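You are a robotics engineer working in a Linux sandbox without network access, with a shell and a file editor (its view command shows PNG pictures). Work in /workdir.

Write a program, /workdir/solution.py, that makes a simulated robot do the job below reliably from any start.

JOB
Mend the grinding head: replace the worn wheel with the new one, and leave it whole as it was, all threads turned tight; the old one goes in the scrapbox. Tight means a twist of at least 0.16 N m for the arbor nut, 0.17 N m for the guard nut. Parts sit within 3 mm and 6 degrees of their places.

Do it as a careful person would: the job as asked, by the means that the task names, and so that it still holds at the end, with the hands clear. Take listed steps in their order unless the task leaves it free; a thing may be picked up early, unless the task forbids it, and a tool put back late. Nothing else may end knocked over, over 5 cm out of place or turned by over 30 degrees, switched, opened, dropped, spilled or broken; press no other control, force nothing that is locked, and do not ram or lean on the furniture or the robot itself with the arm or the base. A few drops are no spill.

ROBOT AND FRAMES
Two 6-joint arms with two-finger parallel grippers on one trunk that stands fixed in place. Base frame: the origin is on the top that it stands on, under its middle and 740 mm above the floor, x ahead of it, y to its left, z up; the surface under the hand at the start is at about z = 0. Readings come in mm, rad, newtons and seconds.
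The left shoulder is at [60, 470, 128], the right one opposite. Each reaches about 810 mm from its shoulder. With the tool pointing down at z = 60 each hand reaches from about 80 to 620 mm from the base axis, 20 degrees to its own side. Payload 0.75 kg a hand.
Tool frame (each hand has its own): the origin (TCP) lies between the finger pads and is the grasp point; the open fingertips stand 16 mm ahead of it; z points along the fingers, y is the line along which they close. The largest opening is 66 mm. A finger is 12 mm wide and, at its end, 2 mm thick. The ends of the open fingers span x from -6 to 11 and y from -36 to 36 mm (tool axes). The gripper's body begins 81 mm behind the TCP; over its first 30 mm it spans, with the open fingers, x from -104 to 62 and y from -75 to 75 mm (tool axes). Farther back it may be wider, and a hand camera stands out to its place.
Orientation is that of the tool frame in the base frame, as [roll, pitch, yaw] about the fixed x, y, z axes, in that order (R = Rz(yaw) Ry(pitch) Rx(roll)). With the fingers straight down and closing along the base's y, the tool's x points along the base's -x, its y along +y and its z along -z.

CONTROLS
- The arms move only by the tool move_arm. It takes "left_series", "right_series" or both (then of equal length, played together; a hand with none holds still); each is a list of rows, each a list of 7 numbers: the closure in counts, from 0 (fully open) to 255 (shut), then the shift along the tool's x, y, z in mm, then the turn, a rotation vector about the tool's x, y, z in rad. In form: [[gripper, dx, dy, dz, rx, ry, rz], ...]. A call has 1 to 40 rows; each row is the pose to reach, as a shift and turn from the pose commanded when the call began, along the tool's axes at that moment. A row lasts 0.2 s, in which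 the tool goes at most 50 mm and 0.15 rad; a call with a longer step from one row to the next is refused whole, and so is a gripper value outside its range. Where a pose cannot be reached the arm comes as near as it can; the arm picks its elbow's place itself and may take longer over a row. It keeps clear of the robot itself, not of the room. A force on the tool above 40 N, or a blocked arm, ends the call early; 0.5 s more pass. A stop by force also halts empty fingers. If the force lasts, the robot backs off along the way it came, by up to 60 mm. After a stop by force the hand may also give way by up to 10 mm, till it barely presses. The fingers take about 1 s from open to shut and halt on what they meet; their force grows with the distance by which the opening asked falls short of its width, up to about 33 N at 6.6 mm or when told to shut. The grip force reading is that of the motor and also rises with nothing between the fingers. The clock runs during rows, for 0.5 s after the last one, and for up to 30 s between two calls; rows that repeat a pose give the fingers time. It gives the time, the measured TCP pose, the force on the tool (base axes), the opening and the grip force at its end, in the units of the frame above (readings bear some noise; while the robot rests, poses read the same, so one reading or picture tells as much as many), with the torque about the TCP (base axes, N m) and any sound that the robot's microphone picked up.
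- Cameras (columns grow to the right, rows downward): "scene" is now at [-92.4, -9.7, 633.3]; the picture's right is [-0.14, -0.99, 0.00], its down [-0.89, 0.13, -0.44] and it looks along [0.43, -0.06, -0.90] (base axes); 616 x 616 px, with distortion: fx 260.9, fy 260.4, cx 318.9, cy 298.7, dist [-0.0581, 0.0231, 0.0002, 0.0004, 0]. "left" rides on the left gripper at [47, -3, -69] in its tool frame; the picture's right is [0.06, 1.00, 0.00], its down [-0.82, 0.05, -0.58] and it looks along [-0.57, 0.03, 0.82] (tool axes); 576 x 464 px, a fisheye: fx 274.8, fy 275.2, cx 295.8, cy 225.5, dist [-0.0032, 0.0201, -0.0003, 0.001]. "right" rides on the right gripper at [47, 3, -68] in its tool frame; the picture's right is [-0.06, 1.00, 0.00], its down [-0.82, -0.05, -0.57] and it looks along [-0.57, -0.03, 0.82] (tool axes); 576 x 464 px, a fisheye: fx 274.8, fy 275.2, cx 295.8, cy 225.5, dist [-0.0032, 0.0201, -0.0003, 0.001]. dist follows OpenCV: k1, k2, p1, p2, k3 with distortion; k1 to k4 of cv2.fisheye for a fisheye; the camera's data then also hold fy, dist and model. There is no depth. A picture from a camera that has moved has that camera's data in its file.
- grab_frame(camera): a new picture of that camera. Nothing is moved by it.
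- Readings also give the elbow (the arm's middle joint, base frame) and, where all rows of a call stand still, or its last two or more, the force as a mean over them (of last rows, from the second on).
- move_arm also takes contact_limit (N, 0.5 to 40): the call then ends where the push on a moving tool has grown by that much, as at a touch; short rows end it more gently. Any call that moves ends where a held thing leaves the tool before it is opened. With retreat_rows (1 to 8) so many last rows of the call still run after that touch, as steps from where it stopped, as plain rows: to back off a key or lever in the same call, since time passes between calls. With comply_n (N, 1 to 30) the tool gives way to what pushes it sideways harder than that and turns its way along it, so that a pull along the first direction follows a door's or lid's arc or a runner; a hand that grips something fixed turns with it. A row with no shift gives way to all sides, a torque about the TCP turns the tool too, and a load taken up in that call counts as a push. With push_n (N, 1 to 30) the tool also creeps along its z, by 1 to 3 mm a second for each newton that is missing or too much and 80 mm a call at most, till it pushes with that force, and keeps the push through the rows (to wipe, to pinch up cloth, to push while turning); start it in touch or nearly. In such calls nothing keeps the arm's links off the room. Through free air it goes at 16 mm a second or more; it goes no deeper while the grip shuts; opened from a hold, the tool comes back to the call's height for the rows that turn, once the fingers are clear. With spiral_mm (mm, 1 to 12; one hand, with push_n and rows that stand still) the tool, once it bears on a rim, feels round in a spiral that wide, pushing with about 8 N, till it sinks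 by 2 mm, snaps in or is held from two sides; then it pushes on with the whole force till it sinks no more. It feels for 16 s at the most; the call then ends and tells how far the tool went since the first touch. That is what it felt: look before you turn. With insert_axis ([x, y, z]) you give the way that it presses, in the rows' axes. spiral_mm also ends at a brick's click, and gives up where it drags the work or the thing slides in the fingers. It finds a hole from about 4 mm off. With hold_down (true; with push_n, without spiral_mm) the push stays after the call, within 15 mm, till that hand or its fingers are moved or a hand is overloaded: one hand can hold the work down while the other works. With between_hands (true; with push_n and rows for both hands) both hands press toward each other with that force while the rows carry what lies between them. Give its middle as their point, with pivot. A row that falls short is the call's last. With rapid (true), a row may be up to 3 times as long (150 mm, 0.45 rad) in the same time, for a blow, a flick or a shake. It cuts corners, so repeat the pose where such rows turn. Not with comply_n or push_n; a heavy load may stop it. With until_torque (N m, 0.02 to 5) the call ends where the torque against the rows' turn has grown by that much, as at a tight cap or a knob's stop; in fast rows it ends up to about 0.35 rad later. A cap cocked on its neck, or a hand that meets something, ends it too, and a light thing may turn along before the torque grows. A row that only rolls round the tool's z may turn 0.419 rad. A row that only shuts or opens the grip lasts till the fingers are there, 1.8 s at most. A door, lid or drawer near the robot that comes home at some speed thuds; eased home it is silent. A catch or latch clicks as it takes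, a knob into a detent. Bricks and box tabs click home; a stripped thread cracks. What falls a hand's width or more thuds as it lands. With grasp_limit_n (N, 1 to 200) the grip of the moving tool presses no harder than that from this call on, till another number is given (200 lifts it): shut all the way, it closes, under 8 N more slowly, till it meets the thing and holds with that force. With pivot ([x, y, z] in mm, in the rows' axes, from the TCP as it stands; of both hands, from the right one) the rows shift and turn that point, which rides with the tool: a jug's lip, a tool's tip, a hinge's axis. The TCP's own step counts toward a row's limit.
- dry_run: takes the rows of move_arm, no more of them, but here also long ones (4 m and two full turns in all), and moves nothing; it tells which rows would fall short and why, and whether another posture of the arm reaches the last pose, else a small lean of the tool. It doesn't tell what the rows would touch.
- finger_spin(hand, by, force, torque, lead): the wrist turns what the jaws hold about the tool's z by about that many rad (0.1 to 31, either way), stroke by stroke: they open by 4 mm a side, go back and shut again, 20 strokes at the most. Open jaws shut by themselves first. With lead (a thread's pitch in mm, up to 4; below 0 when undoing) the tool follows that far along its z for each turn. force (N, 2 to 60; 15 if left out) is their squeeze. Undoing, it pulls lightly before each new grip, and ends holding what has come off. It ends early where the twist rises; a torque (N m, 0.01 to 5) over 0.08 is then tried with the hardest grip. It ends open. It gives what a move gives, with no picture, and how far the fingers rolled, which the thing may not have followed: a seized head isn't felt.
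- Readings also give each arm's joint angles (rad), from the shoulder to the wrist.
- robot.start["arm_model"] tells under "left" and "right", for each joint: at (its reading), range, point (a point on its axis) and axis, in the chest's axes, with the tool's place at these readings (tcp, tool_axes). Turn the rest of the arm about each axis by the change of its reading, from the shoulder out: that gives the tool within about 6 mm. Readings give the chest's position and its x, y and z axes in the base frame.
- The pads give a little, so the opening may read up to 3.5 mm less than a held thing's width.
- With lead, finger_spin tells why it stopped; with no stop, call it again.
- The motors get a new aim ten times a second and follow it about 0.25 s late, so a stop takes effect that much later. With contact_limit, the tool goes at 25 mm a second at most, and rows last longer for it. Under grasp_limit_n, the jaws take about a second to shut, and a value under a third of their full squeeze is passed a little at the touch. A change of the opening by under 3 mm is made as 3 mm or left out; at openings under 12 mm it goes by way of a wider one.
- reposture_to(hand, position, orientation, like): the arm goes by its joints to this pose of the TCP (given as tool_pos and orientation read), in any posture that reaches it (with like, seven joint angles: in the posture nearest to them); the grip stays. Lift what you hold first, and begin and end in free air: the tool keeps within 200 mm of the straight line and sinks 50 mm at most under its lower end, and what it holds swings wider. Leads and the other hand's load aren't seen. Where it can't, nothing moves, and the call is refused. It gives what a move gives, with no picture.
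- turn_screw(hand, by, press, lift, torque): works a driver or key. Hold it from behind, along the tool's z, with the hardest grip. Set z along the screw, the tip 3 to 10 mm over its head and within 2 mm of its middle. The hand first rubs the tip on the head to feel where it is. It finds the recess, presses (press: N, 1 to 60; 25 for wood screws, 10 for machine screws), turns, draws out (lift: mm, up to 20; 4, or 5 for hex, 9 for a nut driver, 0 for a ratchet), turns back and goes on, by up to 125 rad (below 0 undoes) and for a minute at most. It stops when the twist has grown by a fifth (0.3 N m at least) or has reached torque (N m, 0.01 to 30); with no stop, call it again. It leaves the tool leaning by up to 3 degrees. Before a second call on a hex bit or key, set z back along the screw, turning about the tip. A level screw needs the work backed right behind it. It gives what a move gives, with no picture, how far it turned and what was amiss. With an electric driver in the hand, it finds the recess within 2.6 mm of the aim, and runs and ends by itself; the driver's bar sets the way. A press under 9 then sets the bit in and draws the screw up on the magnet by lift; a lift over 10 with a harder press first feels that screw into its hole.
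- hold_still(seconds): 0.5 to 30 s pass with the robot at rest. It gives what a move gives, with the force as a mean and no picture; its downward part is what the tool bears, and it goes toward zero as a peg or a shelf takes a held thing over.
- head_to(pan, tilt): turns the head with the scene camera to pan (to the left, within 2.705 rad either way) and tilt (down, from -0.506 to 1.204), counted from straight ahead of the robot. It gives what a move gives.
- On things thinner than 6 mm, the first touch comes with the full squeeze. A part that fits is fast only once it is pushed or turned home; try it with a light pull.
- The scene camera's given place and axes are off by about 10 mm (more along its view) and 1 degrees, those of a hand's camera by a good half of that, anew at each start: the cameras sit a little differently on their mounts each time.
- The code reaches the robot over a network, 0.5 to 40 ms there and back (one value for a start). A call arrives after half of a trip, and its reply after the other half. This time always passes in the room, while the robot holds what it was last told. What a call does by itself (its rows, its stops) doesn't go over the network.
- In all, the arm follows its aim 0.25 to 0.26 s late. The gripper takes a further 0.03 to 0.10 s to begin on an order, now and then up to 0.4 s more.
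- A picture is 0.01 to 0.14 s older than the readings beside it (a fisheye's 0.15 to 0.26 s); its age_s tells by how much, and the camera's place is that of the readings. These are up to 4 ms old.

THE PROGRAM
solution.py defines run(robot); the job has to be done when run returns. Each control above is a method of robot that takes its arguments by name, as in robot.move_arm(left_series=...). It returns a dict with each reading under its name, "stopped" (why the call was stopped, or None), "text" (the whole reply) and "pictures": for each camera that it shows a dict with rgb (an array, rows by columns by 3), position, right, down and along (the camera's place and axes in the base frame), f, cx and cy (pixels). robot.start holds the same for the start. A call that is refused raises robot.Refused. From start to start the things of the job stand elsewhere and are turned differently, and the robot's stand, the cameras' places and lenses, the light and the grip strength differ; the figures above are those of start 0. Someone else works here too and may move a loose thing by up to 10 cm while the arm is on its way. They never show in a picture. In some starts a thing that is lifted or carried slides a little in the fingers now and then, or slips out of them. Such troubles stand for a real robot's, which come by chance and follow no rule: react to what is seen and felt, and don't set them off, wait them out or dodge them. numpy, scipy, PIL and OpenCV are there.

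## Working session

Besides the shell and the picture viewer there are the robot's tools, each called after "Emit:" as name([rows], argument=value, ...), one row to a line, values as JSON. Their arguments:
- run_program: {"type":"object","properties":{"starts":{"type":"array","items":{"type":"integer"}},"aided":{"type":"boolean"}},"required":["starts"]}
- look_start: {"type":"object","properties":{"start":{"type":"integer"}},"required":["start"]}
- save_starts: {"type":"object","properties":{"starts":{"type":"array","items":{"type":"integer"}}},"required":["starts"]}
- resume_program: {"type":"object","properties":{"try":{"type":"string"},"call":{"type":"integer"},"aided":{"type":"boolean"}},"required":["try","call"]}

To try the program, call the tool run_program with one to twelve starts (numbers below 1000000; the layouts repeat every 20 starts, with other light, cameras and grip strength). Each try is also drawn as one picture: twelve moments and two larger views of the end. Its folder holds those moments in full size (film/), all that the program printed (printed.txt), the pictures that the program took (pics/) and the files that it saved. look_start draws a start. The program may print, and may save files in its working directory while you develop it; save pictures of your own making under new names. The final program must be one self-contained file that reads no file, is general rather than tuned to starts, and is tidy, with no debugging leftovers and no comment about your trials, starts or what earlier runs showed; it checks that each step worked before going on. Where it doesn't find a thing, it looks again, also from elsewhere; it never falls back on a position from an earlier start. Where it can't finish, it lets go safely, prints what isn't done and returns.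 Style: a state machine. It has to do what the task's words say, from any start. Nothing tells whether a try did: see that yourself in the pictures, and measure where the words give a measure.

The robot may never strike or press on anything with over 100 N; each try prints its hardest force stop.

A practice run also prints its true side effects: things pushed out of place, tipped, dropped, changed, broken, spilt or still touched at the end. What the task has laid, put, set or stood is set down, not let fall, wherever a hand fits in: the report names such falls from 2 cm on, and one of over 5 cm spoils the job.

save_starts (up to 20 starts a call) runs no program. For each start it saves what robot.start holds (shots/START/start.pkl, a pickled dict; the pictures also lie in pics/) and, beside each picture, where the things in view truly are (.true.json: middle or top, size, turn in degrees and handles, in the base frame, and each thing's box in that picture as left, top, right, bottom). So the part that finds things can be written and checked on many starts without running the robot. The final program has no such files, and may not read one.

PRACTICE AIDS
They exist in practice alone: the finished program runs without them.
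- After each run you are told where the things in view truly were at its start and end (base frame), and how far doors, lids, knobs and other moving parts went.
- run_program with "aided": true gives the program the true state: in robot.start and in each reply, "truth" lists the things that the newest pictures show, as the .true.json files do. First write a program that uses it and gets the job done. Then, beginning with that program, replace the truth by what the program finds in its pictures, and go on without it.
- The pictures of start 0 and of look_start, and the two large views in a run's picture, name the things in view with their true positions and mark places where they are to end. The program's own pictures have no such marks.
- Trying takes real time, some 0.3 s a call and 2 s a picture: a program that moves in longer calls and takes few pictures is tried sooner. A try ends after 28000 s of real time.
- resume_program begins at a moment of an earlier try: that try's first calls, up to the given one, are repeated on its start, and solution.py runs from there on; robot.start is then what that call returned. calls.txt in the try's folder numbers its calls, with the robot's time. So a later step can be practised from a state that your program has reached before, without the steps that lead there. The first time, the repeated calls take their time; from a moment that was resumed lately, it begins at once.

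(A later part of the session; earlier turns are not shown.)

```bash
cd /workdir; cat src/d_arm.py
```

```text
# ---------------------------------------------------------------- arms

JOINTS = [0, 1, 3, 4, 5, 6]
SAG = np.array([[0, 0, -0.008, 0, 0, 0], [0, -4.7e-5, 0, 0, 0, 0]])
FRICTION = np.array([[0.0017, 0.0052, 0.0065, 0.0015, 0.003, 0.0028], [0, 3.1e-5, 0, 0, 0, 0]])
WRIST_RANGE = 2.75
TOUCH = 5.0
FULL_OPENING = 66.0
SHUT = 255
ERROR_SPREAD = np.r_[0.04, 0.02, 0.02, 0.06, 0.04, 0.06, 0.015, 0.015, 12, 12, 3, 0.4, 0.3, 0.5, 0.004, 0.004]
LOCAL_SPREAD = np.array([0.5, 0.5, 0.6, 0.003, 0.003, 0.003])


class Link:
    """The robot's controls, with the newest readings."""

    def __init__(self, robot):
        self.robot, self.readings = robot, robot.start

    def call(self, control, **arguments):
        reply = getattr(self.robot, control)(**arguments)
        if 'left_tool_pos' in reply:
            self.readings = reply
        return reply

    def picture(self, camera):
        return View(self.call('grab_frame', camera=camera)['pictures'][camera])


class Arm:
    """One arm. A Kalman filter learns from the pictures how its true pose differs from the read one.

    The filter's state: six joint offsets, the flex of shoulder and elbow, the shift of the base, the tool's shift
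    and lean, and a remainder that only holds near the last picture.
    """

    def __init__(self, link, side, base):
        self.link, self.side, self.base = link, side, base
        model = link.robot.start['arm_model'][side]
        chest = pose(np.array(link.readings['chest axes']).T, link.readings['chest position'])
        self.zero, self.limits = np.array(model['at'])[JOINTS], np.array(model['range'])[JOINTS]
        self.pivots = apply(chest, np.array(model['point'])[JOINTS])
        self.axes = np.array(model['axis'])[JOINTS] @ chest[:3, :3].T
        self.axes /= norm(self.axes)[:, None]
        self.home = chest @ pose(Rotation.from_matrix(np.array(model['tool_axes']).T).as_matrix(), model['tcp'])
        self.length = norm(self.pivots[2] - self.pivots[1]) + norm(self.pivots[4] - self.pivots[2])
        self.hand = norm(self.home[:3, 3] - self.pivots[4])
        self.error = np.zeros(22)
        self.error_spread = np.diag(np.r_[ERROR_SPREAD, LOCAL_SPREAD] ** 2)
        self.seen_at = self.joints()
        self.lead, self.push = np.zeros(6), np.zeros(6)
        self.closure, self.mount, self.load, self.corrected = 0, None, None, False

    @property
    def shoulder(self):
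        return apply(self.base, self.pivots[1]) + self.error[8:11]

    def read(self, name):
        return self.link.readings[f'{self.side}_{name}']

    def read_pose(self):
        return pose(Rotation.from_euler('xyz', self.read('orientation')).as_matrix(), self.read('tool_pos'))

    def forward(self, joints):
        """The tool's pose in the base frame for these joint readings, and how it moves with each."""
        frame, axes, pivots = np.eye(4), [], []
        for axis, pivot, angle in zip(self.axes, self.pivots, joints - self.zero):
            axes.append(frame[:3, :3] @ axis)
            pivots.append(apply(frame, pivot))
            turn = rot(axis * angle)
            frame = frame @ pose(turn, pivot - turn @ pivot)
        frame = frame @ self.home
        return frame, np.c_[np.cross(axes, frame[:3, 3] - np.array(pivots)), axes].T

    def joints(self):
        """The joint readings, refined by the finer reading of the tool's pose."""
        joints = np.array(self.read('joint angles'))[JOINTS]
        frame, jacobian = self.forward(joints)
        weights = np.array([0.2, 0.2, 0.2, 0.002, 0.002, 0.002]) ** -2.0
        return joints + np.linalg.solve(jacobian.T @ (jacobian * weights[:, None]) + np.eye(6) / 0.001 ** 2,
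                                        jacobian.T @ (weights * difference(self.read_pose(), frame)))

    def truly(self, joints):
        """The tool's true pose in the head's frame, and how it moves with each number of the filter's state."""
        error = self.error
        lever = self.forward(joints)[1][2, 1:3] / 500
        frame, jacobian = self.forward(joints + error[:6] + np.r_[0, error[6:8] * lever, 0, 0, 0])
        frame = self.base @ frame @ twist(np.r_[error[11:16], 0])
        jacobian = np.kron(np.eye(2), self.base[:3, :3]) @ jacobian
        tool = np.kron(np.eye(2), frame[:3, :3])[:, :5]
        frame = pose(rot(error[19:22]) @ frame[:3, :3], frame[:3, 3] + error[8:11] + error[16:19])
        return frame, np.c_[jacobian, jacobian[:, 1:3] * lever, np.eye(6)[:, :3], tool, np.eye(6)]

    def pose(self):
        return self.truly(self.joints())[0]

    def camera_spread(self):
        """Lets the local remainder fade with the way since the last picture; gives the spread of the camera's pose."""
        joints = self.joints()
        kept = np.r_[np.ones(16), np.full(6, 0.97 * np.exp(-norm((joints - self.seen_at) * [1, 1, 1, 1, 1, 0.3]) / 0.5))]
        self.seen_at, self.error = joints, self.error * kept
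        self.error_spread = self.error_spread * np.outer(kept, kept)
        self.error_spread[16:, 16:] += np.diag(LOCAL_SPREAD ** 2 * (1 - kept[16:] ** 2))
        frame, jacobian = self.truly(joints)
        camera = frame @ self.mount
        carry = np.eye(6)
        carry[:3, 3:] = np.cross(np.eye(3), camera[:3, 3] - frame[:3, 3]).T
        self.seen_through = np.kron(np.eye(2), camera[:3, :3].T) @ carry @ jacobian
        return self.seen_through @ self.error_spread @ self.seen_through.T

    def learn(self, fit):
        before = self.seen_through @ self.error_spread @ self.seen_through.T
        gain = self.error_spread @ self.seen_through.T @ np.linalg.inv(before)
        self.error = self.error + gain @ fit.shift
        self.error_spread = self.error_spread - gain @ (before - fit.spread) @ gain.T
        for _ in range(3):
            frame, jacobian = self.truly(self.seen_at)
            gain = self.error_spread @ jacobian.T @ np.linalg.inv(jacobian @ self.error_spread @ jacobian.T)
            self.error = self.error + gain @ difference(fit.camera @ inv(self.mount), frame)

    def stretch(self, target):
        """How far the wrist lies from the shoulder at this pose, as a share of the stretched arm."""
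        return norm(apply(target, [0, 0, -self.hand]) - self.shoulder) / self.length

    def solve(self, target, joints):
        for _ in range(40):
            frame, jacobian = self.truly(joints)
            miss = difference(target, frame)
            if norm(miss[:3]) < 0.01 and norm(miss[3:]) < 1e-4:
                return joints
            step = np.linalg.solve(jacobian[:, :6], miss)
            joints = joints + step * min(1.0, 0.3 / np.abs(step).max())
            joints[2] = max(joints[2], self.limits[2, 0])
        raise Trouble(f'the {self.side} arm does not reach that far')

    def bearing(self, frame):
        return np.arctan2(*(frame[:2, 3] - self.shoulder[:2])[::-1])

    def wrist(self, frame):
        """The roll of the wrist that this pose takes."""
        return wrap(self.bearing(frame) - heading(frame))

    def line(self, start, target, stride):
        """Poses along the straight way, turning the way that the wrist allows."""
        turn = wrap(self.bearing(target) - self.bearing(start)) - self.wrist(target) + self.wrist(start)
        lean = rotvec(spun(start, turn)[:3, :3].T @ target[:3, :3])
        shift = target[:3, 3] - start[:3, 3]
        count = int(np.ceil(max(norm(shift) / stride, (abs(turn) + norm(lean)) / 0.11, 1)))
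        return [pose(spun(start, share * turn)[:3, :3] @ rot(share * lean), start[:3, 3] + share * shift)
                for share in np.arange(1, count + 1) / count]

    def dead_band(self, joints):
        """Middle and half width of the band in which a joint does not follow its aim; both grow with the reach."""
        lever = np.array([1, abs(self.forward(joints)[1][2, 1])])
        return lever @ SAG, lever @ FRICTION

    def send(self, rows, **options):
        """Plays the rows. Gives whether a limit on the torque ended them; any other stop is a trouble."""
        stopped = self.link.call('move_arm', **{f'{self.side}_series': rows}, **options)['stopped'] or ''
        if stopped:
            self.lead, self.push = -self.dead_band(self.joints())[0], np.zeros(6)
        if self.load and ('left the tool' in stopped or self.read('opening') < self.load.width - 6):
            piece, self.load = self.load, None
            piece.holder, piece.pose, piece.lost = None, self.pose() @ piece.pose, True
            raise Trouble(f'the {piece.name} slipped out of the fingers')
        if stopped and 'torque grew' not in stopped:
            raise Trouble(f'the {self.side} arm was stopped: {stopped}')
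        return bool(stopped)

    def note_aim(self, joints, pressing):
        """Keeps book of how far the joints' aims are ahead of them: within their friction, and beyond it."""
        now = self.joints()
        friction = self.dead_band(now)[1]
        self.lead = np.clip(joints - now, -friction, friction)
        self.push = (joints - now - self.lead) * pressing

    def move(self, *targets, stride=22.0, pressing=False):
        """Goes through the targets in straight lines. Each joint's aim leads by its friction, so that it keeps to the way.

        A pressing move keeps up the push that the last one left; any other lets it off.
        """
        joints = self.joints()
        aim = self.forward(joints + self.dead_band(joints)[0] + self.lead + self.push)[0]
        lead, push, aims = self.lead, self.push * pressing, []
        for start, target in zip((self.pose(), *targets), targets):
            for frame in self.line(start, target, stride):
                last, joints = joints, self.solve(frame, joints)
                sag, friction = self.dead_band(joints)
                lead = np.clip(lead + 10 * (joints - last), -friction, friction)
                aims.append(self.forward(joints + sag + lead + push)[0])
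            aims.append(aims[-1])
        for first in range(0, len(aims), 40):
            chunk = aims[first:first + 40]
            self.send([[self.closure, *untwist(inv(aim) @ frame).tolist()] for frame in chunk])
            aim = chunk[-1]
        self.note_aim(joints + lead + push, pressing)

    def settle(self, target, within=0.6, tries=6):
        """Corrects the pose until the tool is at the target."""
        for _ in range(tries):
            miss = difference(target, self.pose())
            if max(norm(miss[:2]), 0.6 * abs(miss[2]), 60 * norm(miss[3:])) < within:
                return
            self.move(target, stride=7.0)

    def lift(self, height):
        self.move(shifted(self.pose(), z=height), stride=6.0)

    def lower(self, target, guided=-np.inf):
        """Steps down until the hand bears on something, then eases off. Gives how far over the target that is.

        Below the height guided the hand goes where the pin leads it.
        """
        unloaded = None
        for _ in range(60):
            now = self.pose()
            over = now[2, 3] - target[2, 3]
            if over < -6:
                break
            step = shifted(target, z=over - np.clip(over / 3, 1.5, 5))
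            if now[2, 3] < guided:
                step[:2, 3] = now[:2, 3]
            self.move(step, pressing=True)
            force = self.read('contact_force')[2]
            unloaded = min(force, 2.0) if unloaded is None else unloaded
            if force > unloaded + TOUCH:
                break
        self.move(self.pose())
        return self.pose()[2, 3] - target[2, 3]

    def aim_fingers(self, opening):
        self.closure = SHUT if opening is None else max(0, int(round(SHUT * (1 - opening / FULL_OPENING))))

    def grip(self, opening=None):
        """Opens the fingers to that width, or shuts them; gives the width that they end at."""
        self.aim_fingers(opening)
        self.roll(0.0)
        return self.read('opening')

    def roll(self, angle, sink=0.0, step=0.41, **options):
        """Turns the tool about its own axis while it sinks along it; a positive angle tightens a thread."""
        joints = self.joints()
        frame, jacobian = self.forward(joints)
        aim = joints + self.lead + self.push + np.linalg.solve(jacobian, np.r_[sink * frame[:3, 2], 0, 0, 0])
        shares = [*np.linspace(0, 1, int(abs(angle) / step) + 2), 1]
        stopped = self.send([[self.closure, 0, 0, sink * share, 0, 0, angle * share] for share in shares], **options)
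        if not stopped:
            self.note_aim(np.r_[aim[:5], self.joints()[5]], True)
        return stopped
```

```bash
cd /workdir; cat src/e_cell.py
```

```text
# ---------------------------------------------------------------- the bench

ON_BENCH = [6, 6, 0.3, 0.003, 0.003, 0.08]
ON_PIN = [0.7, 0.7, 4, 0.02, 0.02, 0.02]
AS_GRIPPED = [0.5, 0.3, 3, 0.008, 0.012, 0.01]
IN_HAND = [3, 0.5, 3, 0.03, 0.08, 0.05]
FIXED = np.eye(6) * 1e-8
SCENE_SPREAD = np.diag([8, 8, 12, 0.02, 0.02, 0.02]) ** 2
SEEN = 0.42
REACH = 0.991
HAND_BOXES = np.array([[[30, -18, -81], [70, 18, -52]], [[-104, -75, -111], [62, 75, -81]],
                       [[-110, -80, -260], [85, 80, -111]]], float)
FINGER_BOXES = np.array([[[-10, 0, -5], [13, 10, 16]], [[-19, 0, -30], [18, 22, -5]], [[-27, 0, -81], [26, 30, -30]]], float)
FINGERTIP = 16.0


def turns(level, yaws, lean=np.eye(4)):
    return [at(0, 0, level, yaw) @ lean for yaw in yaws]


def gap(points, boxes):
    """How far the nearest point lies outside the boxes."""
    return np.maximum(boxes[:, None, 0] - points, points - boxes[:, None, 1]).max(2).min(initial=100)


class Cell:
    """The bench as the program knows it: what stands where, how to see it, and how to get about."""

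    def __init__(self, robot):
        self.link = Link(robot)
        self.head = Part('grinding head', HEAD, np.eye(4))
        self.left_nut = Piece('left guard nut', GUARD_NUT, POST_Y, 110, STUD_TOP, 24.4, 18, pitch=1.0)
        self.right_nut = Piece('right guard nut', GUARD_NUT, -POST_Y, 110, STUD_TOP, 24.4, 18, pitch=1.0)
        self.guard = Piece('guard', GUARD, 0, 105, STUD_TOP, 25.4, 24)
        self.arbor_nut = Piece('arbor nut', ARBOR_NUT, 0, 75, SPINDLE_TOP, 30, 18.5, pitch=1.5)
        self.flange = Piece('flange', FLANGE, 0, 65, SPINDLE_TOP, 36, 17.8)
        self.worn_wheel = Piece('worn wheel', WORN_WHEEL, 0, 45, SPINDLE_TOP, 55, 19)
        self.new_wheel = Piece('new wheel', NEW_WHEEL, 0, 45, SPINDLE_TOP, 56, 19)
        self.box, self.board, self.rest = Part('scrapbox', SCRAPBOX), Part('board', BOARD), Part('guard rest', REST)
        self.leaflet, self.trunk = Part('leaflet', LEAFLET), Part('trunk', TRUNK)
        self.head.seated, self.new_wheel.seated, self.new_wheel.pose = True, False, None
        self.parts = [self.head, self.left_nut, self.right_nut, self.guard, self.arbor_nut, self.flange,
                      self.worn_wheel, self.new_wheel, self.box, self.board, self.rest, self.leaflet, self.trunk]
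        self.base, self.scene_mount = np.eye(4), np.eye(4)
        self.arms = [Arm(self.link, side, self.base) for side in ('left', 'right')]

    def standing(self):
        return [part for part in self.parts if part.pose is not None and not part.holder and not part.lost]

    # ------------------------------------------------------------ seeing

    def survey(self):
        """Calibrates the hand cameras, and finds the head and what stands around it."""
        for arm in self.arms:
            home = self.home(arm)
            arm.move(shifted(home, z=arm.pose()[2, 3] - home[2, 3]), home)
            arm.grip(FULL_OPENING)
            self.calibrate(arm)
        view = self.scene()
        self.find_head(view)
        self.recognise(view, self.leaflet)
        for part in (self.board, self.box, self.new_wheel):
            if not self.recognise(view, part):
                self.find(part)
        self.rest.pose = self.board.pose @ REST_ON_BOARD

    def calibrate(self, arm):
        for _ in range(4):
            view = self.link.picture(arm.side)
            arm.mount, share = fit_mount(view, inv(arm.read_pose()) @ view.read_pose, arm.read('opening'))
            if share > 0.6:
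                return
            arm.move(spun(arm.pose(), 0.4))
        raise Trouble(f'the {arm.side} camera does not show the fingers')

    def scene(self):
        view = self.link.picture('scene')
        view.camera = self.base @ view.read_pose @ self.scene_mount
        return view

    def find_head(self, view):
        """Moves the frame of all work to the head."""
        poses = {part: part.pose for part in self.parts if part.seated}
        fits, camera = [], view.camera
        for place in search(view, self.guard, turns(105, np.arange(-3, 4) * 0.15), apply(self.base, [300, 0, 0]), 350)[:5]:
            view.camera = self.guard.seat @ inv(place) @ camera
            fits.append(Fit(view, poses, poses, {}, SCENE_SPREAD, (4, 3, 3, 3)))
        best = max(fits, key=lambda fit: fit.share(*poses), default=None)
        if best is None or best.share(*poses) < SEEN:
            self.link.call('head_to', pan=np.random.uniform(-0.4, 0.4), tilt=1.1)
            raise Trouble('the grinding head is not in view')
        middle = apply(view.read_pose @ inv(best.camera), [0, 0, 60])
        self.base = inv(at(*middle[:2], 0, heading(view.read_pose @ inv(best.camera))))
        self.scene_mount = inv(self.base @ view.read_pose) @ best.camera
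        view.camera, self.trunk.pose = best.camera, self.base
        for arm in self.arms:
            arm.base = self.base

    def postures(self, part):
        """The ways in which a part may stand, each at the origin of the bench."""
        if part is self.box:
            return turns(0, np.arange(9) * np.pi / 18)
        if part is self.board:
            return turns(0, np.arange(-5, 6) * 0.06)
        if part is self.leaflet:
            return turns(0, np.arange(-5, 6) * 0.09, LEAFLET_LEAN)
        if part in (self.rest, self.guard):
            level = (REST_ON_BOARD if part is self.rest else REST_ON_BOARD @ GUARD_ON_REST)[2, 3]
            return turns(level, heading(self.rest.pose) + np.arange(-4, 5) * 0.07)
        return turns(0, [0]) + turns(12, [0])

    def level(self, place):
        """The height of what a thing would stand on at that place."""
        for part in (self.head, self.board, self.box):
            if part.pose is not None and gap(apply(inv(part.pose), [[*place[:2, 3], 2]]), boxes_of(part.solids[:1])) < 0:
                return part.solids[0].high[2]
        return 0.0

    def guesses(self, view, part, middle, radius):
        """Places at which the picture shows something like the part, and at which it could stand."""
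        places = search(view, part, self.postures(part), middle, radius)
        if isinstance(part, Piece) and part.round:
            taken = [other.pose for other in self.standing() if other is not part and isinstance(other, Piece)]
            places = [at(*place[:2, 3], self.level(place)) for place in places
                      if abs(self.level(place) - place[2, 3]) < 7 and all(norm((other - place)[:3, 3]) > 18 for other in taken)]
        return places

    def recognise(self, view, part):
        """Looks for the part in a picture of the scene camera."""
        poses = {other: other.pose for other in self.standing()}
        shown = [other for other in poses if other.seated] + [part]
        fits = [Fit(view, {**poses, part: place}, shown, {part: ON_BENCH}, SCENE_SPREAD / 2, (4, 3, 3, 3))
                for place in self.guesses(view, part, apply(self.base, [280, 0, 0]), 460)[:8]]
        best = max(fits, key=lambda fit: fit.evidence(part), default=None)
        if best is None or best.share(part) < SEEN:
            return False
        part.pose, part.lost = best.poses[part], False
        return True

    def find(self, part):
        """Looks for the part from one place after another: with the scene camera, if it is large, and with the hands."""
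        last, part.lost = self.head.pose if part.pose is None else part.pose, True
        if np.ptp(part.cloud[:, 0]) > 40:
            for arm in self.arms:
                self.travel(arm, self.home(arm))
            for pan in (0.0, 0.4, -0.4):
                self.link.call('head_to', pan=pan, tilt=1.15)
                if self.recognise(self.scene(), part):
                    return
        spots = [last] + [self.base @ at(x, y, 0) for x in (190, 340) for y in (-280, -90, 100, 290)]
        for spot in sorted(spots, key=lambda spot: apart(spot, last)):
            lookout = hand_down([*spot[:2, 3], 175], 0)
            arm = min(self.arms, key=lambda arm: arm.stretch(lookout) + bool(arm.load))
            if arm.stretch(lookout) < REACH - 0.01 and self.room(lookout, FULL_OPENING, self.obstacles(), arm.load) > 12:
                self.ready(arm)
                if not arm.load:
                    arm.aim_fingers(FULL_OPENING)
                self.travel(arm, lookout)
                if self.look(arm, part):
                    return
        raise Trouble(f'the {part.name} is nowhere in view')

    def ready(self, arm):
        """Before its first work an arm looks at the head from two sides, to learn how far off its readings are."""
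        if not arm.corrected:
            side = 1 if arm.side == 'left' else -1
            for y, yaw in ((100, 0), (80, -0.9)):
                self.travel(arm, hand_down([0, side * y, 180], side * yaw))
                self.look(arm)

    def measure_load(self, view, arm, poses):
        """Measures how the held piece lies in the fingers: as it was gripped, or slid down, or else anyhow."""
        piece = arm.load

        def best_of(places, spread):
            fits = [Fit(view, {**poses, piece: inv(arm.mount) @ place}, [piece], {piece: spread}, FIXED, (8, 5, 3, 3), piece)
                    for place in places]
            return max(fits, key=lambda fit: fit.evidence(piece))

        fit = best_of([shifted(piece.gripped, z=z) for z in (0, 3, 6, 9)], AS_GRIPPED if piece.round else IN_HAND)
        if fit.share(piece) < SEEN + 0.1:
            leaning = best_of([twist([x, 0, z, roll, pitch, 0]) @ piece.gripped for x in (-3, 3) for z in (0, 5)
                               for roll, pitch in ((0, -0.2), (0, 0.2), (-0.2, 0), (0.2, 0))], IN_HAND)
            fit = leaning if leaning.share(piece) > fit.share(piece) + 0.15 else fit
        if fit.share(piece) > SEEN:
            piece.pose = arm.mount @ fit.poses[piece]
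        return fit.share(piece) > SEEN

    def look(self, arm, part=None):
        """Corrects the arm by a picture of its camera, and measures the held piece and the part.

        Gives whether the part was recognised; without one, whether the held piece was.
        """
        view = self.link.picture(arm.side)
        view.hide_fingers(arm.mount, arm.read('opening'))
        spread = arm.camera_spread()
        view.camera = arm.pose() @ arm.mount
        poses = {other: other.pose for other in self.standing()}
        anchors = [other for other in poses if other.seated and other is not part]
        seen = arm.load is None or self.measure_load(view, arm, poses)
        if arm.load:
            poses[arm.load] = inv(arm.mount) @ arm.load.pose

        def attempt(place=None, reaches=(12, 8, 5, 3), first_guess=None):
            if place is None:
                return Fit(view, poses, anchors, {}, spread, reaches, arm.load, first_guess)
            loose = {part: ON_PIN if self.on_pin(part, place) else ON_BENCH}
            return Fit(view, {**poses, part: place}, anchors + [part], loose, spread, reaches, arm.load)

        if not arm.corrected:
            starts = [np.r_[0, 0, 0, x, y, 0] * 0.08 for x in range(-2, 3) for y in range(-2, 3)]
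            fit = max((attempt(None, (20, 14, 9, 5, 3), start) for start in starts), key=lambda f: f.share(*anchors))
            if fit.share(*anchors) < SEEN:
                raise Trouble(f'the {arm.side} camera does not show the head')
        else:
            fit = attempt(poses.get(part))
        if part is not None:
            if part.lost or fit.share(part) < SEEN + 0.2:
                fits = [attempt(place) for place in self.other_places(view, part)] + [fit] * (not part.lost)
                fit = max(fits, key=lambda f: f.evidence(part), default=fit)
            seen = part in fit.poses and fit.share(part) > SEEN + 0.13 * part.lost
            if seen:
                part.pose, part.lost = fit.poses[part], False
                part.seated = self.on_pin(part, part.pose)
        if fit.share(*anchors, *[part] * (part is not None and seen)) > 0.3:
            arm.learn(fit)
            arm.corrected = True
        self.last = view, fit
        return seen

    @staticmethod
    def on_pin(part, place):
        return isinstance(part, Piece) and apart(part.seat, place) < 5 and place[2, 3] > part.seat[2, 3] - 5

    def other_places(self, view, part):
        """Where else a part may be that is not where it was thought to be."""
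        if part.lost:
            return self.guesses(view, part, view.camera[:3, 3], 260)[:8] + ([part.landing()] if isinstance(part, Piece) else [])
        if part.seated:
            return [shifted(part.pose, z=z) for z in (-5, 5, 10)]
        around = [shifted(part.pose, *rot([0, 0, turn])[:2, 0] * 12) for turn in np.arange(6) * np.pi / 3]
        return around + self.guesses(view, part, part.pose[:3, 3], 140)[:5]

    # ------------------------------------------------------------ getting about

    def home(self, arm):
        return self.base @ hand_down([230, 380 if arm.side == 'left' else -380, 220], 0)

    def obstacles(self, *but):
        return np.vstack([apply(part.pose, part.cloud) for part in self.standing() if part not in but])

    def room(self, tool, opening, points, load=None):
        """How far the hand at this pose, with what it holds, keeps from those points that lie over its lowest end."""
        fingers = FINGER_BOXES + [0, opening / 2, 0]
        boxes = np.vstack([HAND_BOXES, fingers, np.sort(fingers * [1, -1, 1], 1)])
        points = points[norm(points[:, :2] - tool[:2, 3]) < 190]
        room = gap(apply(inv(tool), points[points[:, 2] > tool[2, 3] - FINGERTIP - 0.5]), boxes)
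        return min(room, gap(apply(inv(tool @ load.pose), points), boxes_of(load.solids))) if load else room

    def best_tool(self, arm, place, hold, opening, turnable, but=(), lift=0.0):
        """The tool's pose that has a part at place when it is held so; turned about the part for the most room."""
        points, now, options = self.obstacles(*but), arm.pose(), []
        for angle in np.arange(36) * np.pi / 18 if turnable else [0]:
            tool = spun(place, angle) @ inv(hold)
            if abs(arm.wrist(tool)) < WRIST_RANGE and arm.stretch(shifted(tool, z=lift)) < REACH:
                room = min(self.room(shifted(tool, z=z), opening, points) for z in (0, lift / 2, lift))
                turning = abs(arm.wrist(tool) - arm.wrist(now)) + 0.5 * abs(arm.wrist(tool))
                if room > 2:
                    options.append((min(room, 16) - 1.5 * turning, tool))
        return max(options, key=lambda option: option[0])[1] if options else None

    def route(self, arm, target):
        """Corners of a short, low way to the target that keeps clear of everything."""
        start, points, opening = arm.pose(), self.obstacles(), arm.read('opening')
        ends = [(end, self.room(end, opening, points, arm.load)) for end in (start, target)]

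        def raised(frame, height):
            while height > frame[2, 3] and arm.stretch(shifted(frame, z=height - frame[2, 3])) > REACH - 0.005:
                height -= 4
            return shifted(frame, z=max(0, height - frame[2, 3]))

        def is_clear(frame):
            wanted = min(12, *(room + 0.4 * apart(frame, end) - 1.5 for end, room in ends))
            over = 8 if min(apart(frame, end) for end, _ in ends) > 5 else 0
            return (arm.stretch(frame) < REACH + 0.003 and self.room(frame, opening, points, arm.load) >= wanted
                    and self.room(shifted(frame, z=-over), opening, points, arm.load) >= min(wanted, 0))

        def is_open(a, b, known={}):
            key = a.tobytes() + b.tobytes()
            if key not in known:
                frames = arm.line(a, b, 10)
                known[key] = all(map(is_clear, frames[::-5])) and all(map(is_clear, frames))
            return known[key]

        detours = [[]] + [[shifted(end, size * np.cos(angle), size * np.sin(angle))] for end in (start, target)
                          for size in (28, 90) for angle in np.arange(12) * np.pi / 6]
        ways = [[raised(frame, max(start[2, 3], target[2, 3]) + rise) for frame in (start, *detour, target)] + [target]
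                for rise in range(0, 200, 20) for detour in detours]
        for way in sorted(ways, key=lambda way: 15 * len(way) + sum(norm(np.diff([start[:3, 3]] + [f[:3, 3] for f in way], axis=0)))):
            if is_open(start, way[0]) and all(is_open(a, b) for a, b in zip(way[-2::-1], way[:0:-1])):
                return [b for a, b in zip([start] + way, way) if norm(difference(a, b)) > 0.01] or [target]
        raise Trouble(f'the {arm.side} hand finds no free way')

    def travel(self, arm, target):
        """Takes the hand to the target, once the other one is out of the way."""
        for other in self.arms:
            if other is not arm and apart(other.pose(), self.home(other)) > 40 and apart(target, self.home(arm)) > 1:
                self.travel(other, self.home(other))
        if norm(difference(target, arm.pose()) * [1, 1, 1, 60, 60, 60]) > 1:
            arm.move(*self.route(arm, target))

    def free_spots(self, piece, near):
        """Places on the bench or the board with nothing around them, the nearest first."""
        points = self.obstacles(piece)
        radius = piece.width / 2
        spots = [self.base @ at(x, y, 0) for x in range(110, 420, 15) for y in range(-330, 400, 15)]
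        for spot in sorted(spots, key=lambda spot: apart(spot, near)):
            edge = gap(apply(inv(self.board.pose), [[*spot[:2, 3], 5]]), boxes_of(BOARD[:1]) * [1, 1, 100] - [0, 0, 500])
            spot = shifted(spot, z=self.level(spot))
            around = points[points[:, 2] > spot[2, 3] + 2]
            if abs(edge) > radius + 20 and norm(around[:, :2] - spot[:2, 3]).min() > radius + 25:
                yield spot


def boxes_of(solids):
    return np.array([[solid.low, solid.high] for solid in solids])
```

```bash
cd /workdir; cat src/f_job.py
```

```text
# ---------------------------------------------------------------- the job

PAD_MIDDLE = 2.0
LOWEST_GRIP = 20.5
SNUG = 0.11
TIGHT = 0.25
FULL_TWIST = 0.34
ATTEMPTS = 6


def hold_of(piece):
    """The piece's pose in the tool's frame when it is taken as meant."""
    return pose(DOWN, [PAD_MIDDLE, 0, piece.grip])


class Job:
    """The state machine. A state's action may be repeated after a trouble: it goes by where its piece is now."""

    def __init__(self, robot):
        self.cell = cell = Cell(robot)
        self.troubles = (Trouble, robot.Refused, np.linalg.LinAlgError)
        self.states = {
            'survey': (cell.survey, None, 'left guard nut off'),
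            'left guard nut off': (self.set_aside, cell.left_nut, 'right guard nut off'),
            'right guard nut off': (self.set_aside, cell.right_nut, 'guard off'),
            'guard off': (self.rest_guard, cell.guard, 'arbor nut off'),
            'arbor nut off': (self.set_aside, cell.arbor_nut, 'flange off'),
            'flange off': (self.set_aside, cell.flange, 'worn wheel in the scrapbox'),
            'worn wheel in the scrapbox': (self.scrap, cell.worn_wheel, 'new wheel on'),
            'new wheel on': (self.mount, cell.new_wheel, 'flange on'),
            'flange on': (self.mount, cell.flange, 'arbor nut on'),
            'arbor nut on': (self.mount, cell.arbor_nut, 'guard on'),
            'guard on': (self.mount, cell.guard, 'right guard nut on'),
            'right guard nut on': (self.mount, cell.right_nut, 'left guard nut on'),
            'left guard nut on': (self.mount, cell.left_nut, 'right guard nut tightened again'),
            # The guard settles under the second nut, and that slackens the first.
            'right guard nut tightened again': (self.mount, cell.right_nut, 'left guard nut tightened again'),
            'left guard nut tightened again': (self.mount, cell.left_nut, 'hands clear'),
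            'hands clear': (self.clear_hands, None, 'done')}

    def run(self, state='survey'):
        failures = 0
        while state != 'done':
            action, piece, following = self.states[state]
            try:
                action(piece) if piece else action()
                state, failures = following, 0
            except self.troubles as trouble:
                failures += 1
                print(f'{state}: {trouble}')
                for arm in self.cell.arms:
                    self.attempt(self.back_off, arm)
                if failures == ATTEMPTS:
                    return self.give_up(state)
        print('The new wheel is on, the nuts are tight and the worn wheel is in the scrapbox.')

    def attempt(self, action, *arguments):
        try:
            action(*arguments)
        except self.troubles as trouble:
            print(trouble)

    def back_off(self, arm):
        """Opens fingers that carry nothing, and raises a hand that is down among the parts."""
        if not arm.load and arm.closure == SHUT:
            arm.grip(arm.read('opening') + 10)
        if arm.pose()[2, 3] < 155:
            arm.lift(min(40, 160 - arm.pose()[2, 3]))

    def give_up(self, state):
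        for arm in self.cell.arms:
            if arm.load:
                self.attempt(self.set_aside if arm.load.round else self.rest_guard, arm.load)
            if arm.load:
                self.attempt(self.put_straight_down, arm)
        self.attempt(self.clear_hands)
        states = list(self.states)
        print('Not done:', ', '.join(states[states.index(state):]))

    # ------------------------------------------------------------ states

    def set_aside(self, piece):
        arm = self.take(piece)
        self.put(arm, self.parking(piece, [arm]))

    def rest_guard(self, guard):
        cell, rest = self.cell, self.cell.rest
        arm = self.take(guard, shifted(rest.pose @ GUARD_ON_REST, z=70))
        if rest.lost:
            cell.find(rest)
        on_board = inv(cell.board.pose) @ rest.pose
        place = self.hover_at(arm, cell.board, on_board @ GUARD_ON_REST, 70)
        rest.pose = cell.board.pose @ on_board
        try:
            self.put(arm, place)
        except Trouble:
            rest.lost = guard.holder is not None
            raise

    def scrap(self, wheel):
        cell, inside = self.cell, at(0, 0, BOX_FLOOR)
        if wheel.lost:
            cell.find(wheel)
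        if wheel.holder or cell.level(wheel.pose) != BOX_FLOOR:
            arm = self.take(wheel, shifted(cell.box.pose @ inside, z=45))
            self.put(arm, self.hover_at(arm, cell.box, inside, 45))

    def mount(self, piece):
        if piece.lost:
            self.cell.find(piece)
        if not piece.seated:
            self.slide_on(self.take(piece, piece.over_seat()))
        if piece.pitch:
            self.tighten(piece)

    def clear_hands(self):
        for arm in self.cell.arms:
            self.cell.travel(arm, self.cell.home(arm))

    # ------------------------------------------------------------ taking

    def arm_for(self, piece, *places):
        """The arm that has the piece at all these places with the least stretch, if one reaches."""
        def stretch(arm):
            return max(arm.stretch(hand_down(place[:3, 3] + piece.grip * UP, 0)) for place in places)
        arm = min(self.cell.arms, key=stretch)
        return arm if stretch(arm) < REACH - 0.003 else None

    def take(self, piece, *goals):
        """Gets the piece into a hand that also reaches the goals, by way of the bench if need be; gives that arm."""
        cell = self.cell
        for _ in range(5):
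            if piece.lost:
                cell.find(piece)
            if piece.holder:
                arm = piece.holder
                if all(arm.stretch(hand_down(goal[:3, 3] + piece.grip * UP, 0)) < REACH for goal in goals):
                    return arm
                self.put(arm, self.parking(piece, cell.arms))
            origin = piece.over_seat() if piece.seated else shifted(piece.pose, z=self.hover(piece))
            arm = self.arm_for(piece, origin, *goals) or self.arm_for(piece, origin)
            if arm is None:
                raise Trouble(f'the {piece.name} is out of reach')
            cell.ready(arm)
            if piece.seated and piece.pitch:
                self.unscrew(arm, piece)
            else:
                self.pick(arm, piece)
        raise Trouble(f'the {piece.name} could not be taken')

    def hover(self, piece):
        """How far the hand rises from its grip to look at the piece, and to have it clear of where it stood."""
        if piece.seated:
            return piece.over_seat()[2, 3] - piece.seat[2, 3]
        return piece.top + 20 if piece.round else 70

    def pick(self, arm, piece):
        """Takes the piece; returns without it if it turns out to be somewhere else."""
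        cell, hover = self.cell, self.hover(piece)
        for opening in (min(piece.width + 16, FULL_OPENING), piece.width + 6):
            tool = cell.best_tool(arm, piece.pose, hold_of(piece), opening, piece.round, [piece], hover)
            if tool is not None:
                break
        else:
            raise Trouble(f'there is no room for the hand at the {piece.name}')
        arm.grip(FULL_OPENING)
        cell.travel(arm, shifted(tool, z=max(hover, piece.top + FINGERTIP + 8 - piece.grip)))
        for height in (7, 0):
            before = piece.pose
            if not cell.look(arm, piece) and not piece.seated:
                piece.lost = True
                return
            if apart(before, piece.pose) > 15:
                return
            tool = at(*piece.pose[:3, 3], heading(tool if piece.round else piece.pose)) @ inv(hold_of(piece))
            if height:
                arm.aim_fingers(opening)
                arm.settle(shifted(tool, z=arm.pose()[2, 3] - tool[2, 3]), within=1.5)
            arm.move(shifted(tool, z=height), stride=6.0)
        arm.settle(tool, within=0.9)
        self.close_on(arm, piece)
        self.hold(arm, piece)
        self.draw_up(arm, hover)

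    def close_on(self, arm, piece):
        if not -4 < arm.grip() - piece.width < 2.5:
            arm.grip(piece.width + 16)
            raise Trouble(f'the fingers did not close on the {piece.name}')

    def hold(self, arm, piece):
        tool = arm.pose()
        piece.pose = inv(tool) @ at(*piece.pose[:3, 3], heading(tool if piece.round else piece.pose))
        piece.pose[1, 3] = 0
        piece.holder, piece.seated, piece.gripped, arm.load = arm, False, piece.pose, piece

    def draw_up(self, arm, height):
        """Lifts the held piece straight up until it truly is that much higher, whether or not it slides in the fingers."""
        piece = arm.load
        wanted = (arm.pose() @ piece.pose)[2, 3] + height
        for _ in range(4):
            short = wanted - (arm.pose() @ piece.pose)[2, 3]
            if short < 1.5:
                return
            arm.lift(short)
            self.cell.look(arm)
        raise Trouble(f'the {piece.name} does not come up')

    # ------------------------------------------------------------ putting

    def parking(self, piece, arms):
        """A free place near the held piece at which all these arms can take it again."""
        cell, hover = self.cell, piece.top + 20
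        for spot in cell.free_spots(piece, piece.holder.pose()):
            if all(arm.stretch(shifted(spot, z=hover) @ inv(hold_of(piece))) < REACH - 0.02 for arm in arms):
                tools = [cell.best_tool(arm, spot, hold_of(piece), FULL_OPENING, True, lift=hover) for arm in arms]
                if all(tool is not None and cell.room(tool, FULL_OPENING, cell.obstacles()) > 12 for tool in tools):
                    return spot
        raise Trouble(f'there is no free place for the {piece.name}')

    def bring(self, arm, place, height):
        """Takes the held piece to that height over the place."""
        piece = arm.load
        tool = self.cell.best_tool(arm, place, piece.pose, piece.width + 9, piece.round, lift=height)
        if tool is None:
            raise Trouble(f'there is no room for the hand to set the {piece.name} down')
        self.cell.travel(arm, shifted(tool, z=height))

    def hover_at(self, arm, holder, inside, height):
        """Brings the held piece over its place on the holder, wherever that now stands; gives the place."""
        for _ in range(4):
            before = holder.pose
            self.bring(arm, holder.pose @ inside, height)
            if not self.cell.look(arm, holder):
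                self.cell.find(holder)
            elif apart(before, holder.pose) < 10:
                return at(*(holder.pose @ inside)[:3, 3], heading(holder.pose @ inside))
        raise Trouble(f'the {holder.name} was not found under the hand')

    def line_up(self, arm, place, height, within):
        """Sets the held piece straight over the place by its pose in the fingers; gives the tool's pose at the place."""
        if arm.load.round:
            place = spun(place, heading(arm.pose() @ arm.load.pose) - heading(place))
        tool = place @ inv(arm.load.pose)
        arm.settle(shifted(tool, z=height), within)
        return tool

    def put(self, arm, place):
        piece = arm.load
        if apart(arm.pose() @ piece.pose, place) > 15:
            self.bring(arm, place, piece.top + 20)
            self.cell.look(arm)
        over = arm.lower(self.line_up(arm, place, (arm.pose() @ piece.pose)[2, 3] - place[2, 3], 1.2))
        if abs(over) > 5:
            arm.lift(self.hover(piece) - over)
            raise Trouble(f'the {piece.name} does not come to rest where it should')
        self.let_go(arm, place[2, 3])
        if not self.cell.look(arm, piece):
            piece.lost = True
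            raise Trouble(f'the {piece.name} is not where it was set down')

    def put_straight_down(self, arm):
        arm.lower(shifted(arm.pose(), z=-(arm.pose() @ arm.load.pose)[2, 3]))
        self.let_go(arm, (arm.pose() @ arm.load.pose)[2, 3])

    def let_go(self, arm, level):
        piece = arm.load
        place = arm.pose() @ piece.pose
        piece.pose, piece.holder, arm.load = at(*place[:2, 3], level, heading(place)), None, None
        arm.grip(piece.width + 8)
        arm.lift(piece.top + FINGERTIP + 8 - (arm.pose()[2, 3] - level))

    def slide_on(self, arm):
        """Slides the held piece over its pin, trying around the aim if it catches."""
        cell, piece = self.cell, arm.load
        place = piece.landing()
        height = piece.over_seat()[2, 3] - place[2, 3]
        self.bring(arm, place, height + 2)
        cell.look(arm)
        self.line_up(arm, place, height, 1.0)
        for attempt in range(9):
            cell.look(arm)
            aside = 1.2 * (attempt > 1) * rot([0, 0, 2.4 * attempt])[:2, 0]
            tool = self.line_up(arm, shifted(place, *aside), height - 1, 0.5)
            over = arm.lower(tool, guided=tool[2, 3] + height - 10)
            if over < 2.5:
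                break
            arm.lift(height - over + 1)
        else:
            raise Trouble(f'the {piece.name} does not go on')
        self.let_go(arm, place[2, 3])
        piece.seated, piece.pose = True, place
        if not cell.look(arm, piece) or norm(difference(piece.pose, place)[:3]) > 2.5:
            piece.lost = True
            raise Trouble(f'the {piece.name} does not sit right')
        piece.pose = place

    # ------------------------------------------------------------ threads

    def at_nut(self, arm, nut, wrist):
        """The tool's pose for turning the nut at its present height."""
        height = max(nut.pose[2, 3] + nut.grip, nut.seat[2, 3] + LOWEST_GRIP)
        return hand_down([*nut.seat[:2, 3], height], arm.bearing(nut.seat) - wrist)

    def straddle(self, arm, nut, wrist):
        """Sets the open fingers round the nut, with the wrist wound up for a whole stroke."""
        cell, over = self.cell, self.at_nut(arm, nut, wrist)
        over[2, 3] = nut.landing()[2, 3] + nut.top + FINGERTIP + 6
        arm.grip(nut.width + 16)
        cell.travel(arm, over)
        if not cell.look(arm, nut) or not nut.seated:
            nut.lost = True
            raise Trouble(f'the {nut.name} is not seen on its thread')
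        arm.settle(over, within=1.5)
        arm.move(shifted(self.at_nut(arm, nut, wrist), z=2), stride=5.0)
        cell.look(arm, nut)
        arm.settle(self.at_nut(arm, nut, wrist))

    def turn(self, arm, nut, angle, **options):
        """Turns the gripped nut, following its thread. Gives whether a limit on the torque ended that."""
        before = arm.wrist(arm.pose())
        resisted = arm.roll(angle, nut.pitch * angle / (2 * np.pi), **options)
        height = nut.pose[2, 3] - nut.pitch * (arm.wrist(arm.pose()) - before) / (2 * np.pi)
        nut.pose = at(*nut.seat[:2, 3], np.clip(height, nut.seat[2, 3], nut.landing()[2, 3]))
        return resisted

    def wind_back(self, arm, nut, wrist):
        arm.aim_fingers(nut.width + 9)
        arm.roll(wrist - arm.wrist(arm.pose()))
        arm.settle(self.at_nut(arm, nut, wrist), within=1.3, tries=3)

    def unscrew(self, arm, nut):
        self.straddle(arm, nut, WRIST_RANGE)
        for _ in range(12):
            self.close_on(arm, nut)
            self.turn(arm, nut, -2 * WRIST_RANGE)
            if nut.pose[2, 3] >= nut.landing()[2, 3]:
                before = arm.pose()
                arm.move(before)
                arm.move(shifted(before, z=5), stride=3.0, pressing=True)
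                rise = arm.pose()[2, 3] - before[2, 3]
                if rise > 2.5 and arm.read('contact_force')[2] > -6:
                    nut.pose = shifted(nut.pose, z=rise)
                    self.hold(arm, nut)
                    return self.draw_up(arm, nut.over_seat()[2, 3] - nut.landing()[2, 3] - rise)
                arm.move(before)
            self.wind_back(arm, nut, WRIST_RANGE)
        raise Trouble(f'the {nut.name} does not come off')

    def run_down(self, arm, nut):
        """Turns the gripped nut down, stroke by stroke, until it resists."""
        for stroke in range(12):
            if stroke < 2:
                arm.roll(0.0, sink=1.0)
            if self.turn(arm, nut, WRIST_RANGE - arm.wrist(arm.pose()), step=0.25, until_torque=SNUG):
                return
            self.wind_back(arm, nut, -WRIST_RANGE)
            self.close_on(arm, nut)
        raise Trouble(f'the {nut.name} does not go down')

    def pull_up(self, arm, nut):
        """Turns the gripped nut in small steps until the twist is full, the fingers slip, or it proves to be loose.

        Gives the highest twist that two readings in a row have shown.
        """
        twists = [0.0]
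        while len(twists) < 20 and arm.wrist(arm.pose()) < WRIST_RANGE + 0.1:
            arm.roll(0.05)
            twists.append(abs(arm.read('torque')[2]))
            loose = len(twists) > 6 and max(twists) < SNUG
            slipping = max(twists) > TIGHT and len(twists) - np.argmax(twists) > 3 or apart(arm.pose(), nut.seat) > 3
            if min(twists[-2:]) >= FULL_TWIST or loose or slipping:
                break
        print('   twists', np.round(twists, 2).tolist())
        return max(map(min, zip(twists, twists[1:])), default=0.0)

    def tighten(self, nut):
        """Screws the nut down until it has held the twist in two grips."""
        arm = self.arm_for(nut, nut.over_seat())
        self.straddle(arm, nut, -WRIST_RANGE)
        self.close_on(arm, nut)
        loose, held = nut.pose[2, 3] > nut.seat[2, 3] + 2.5, 0
        for _ in range(12):
            if loose:
                self.run_down(arm, nut)
            twist_held = self.pull_up(arm, nut)
            loose, held = twist_held < SNUG, held + (twist_held >= TIGHT)
            if held == 2:
                break
            self.wind_back(arm, nut, -WRIST_RANGE)
            self.close_on(arm, nut)
        else:
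            raise Trouble(f'the {nut.name} does not get tight')
        arm.grip(nut.width + 9)
        arm.lift(nut.top + 8)
        if self.cell.look(arm, nut) and nut.pose[2, 3] > nut.seat[2, 3] + 2.5:
            self.unscrew(arm, nut)
            raise Trouble(f'the {nut.name} was jammed on its thread')
        nut.pose = nut.seat


def run(robot):
    Job(robot).run()
```

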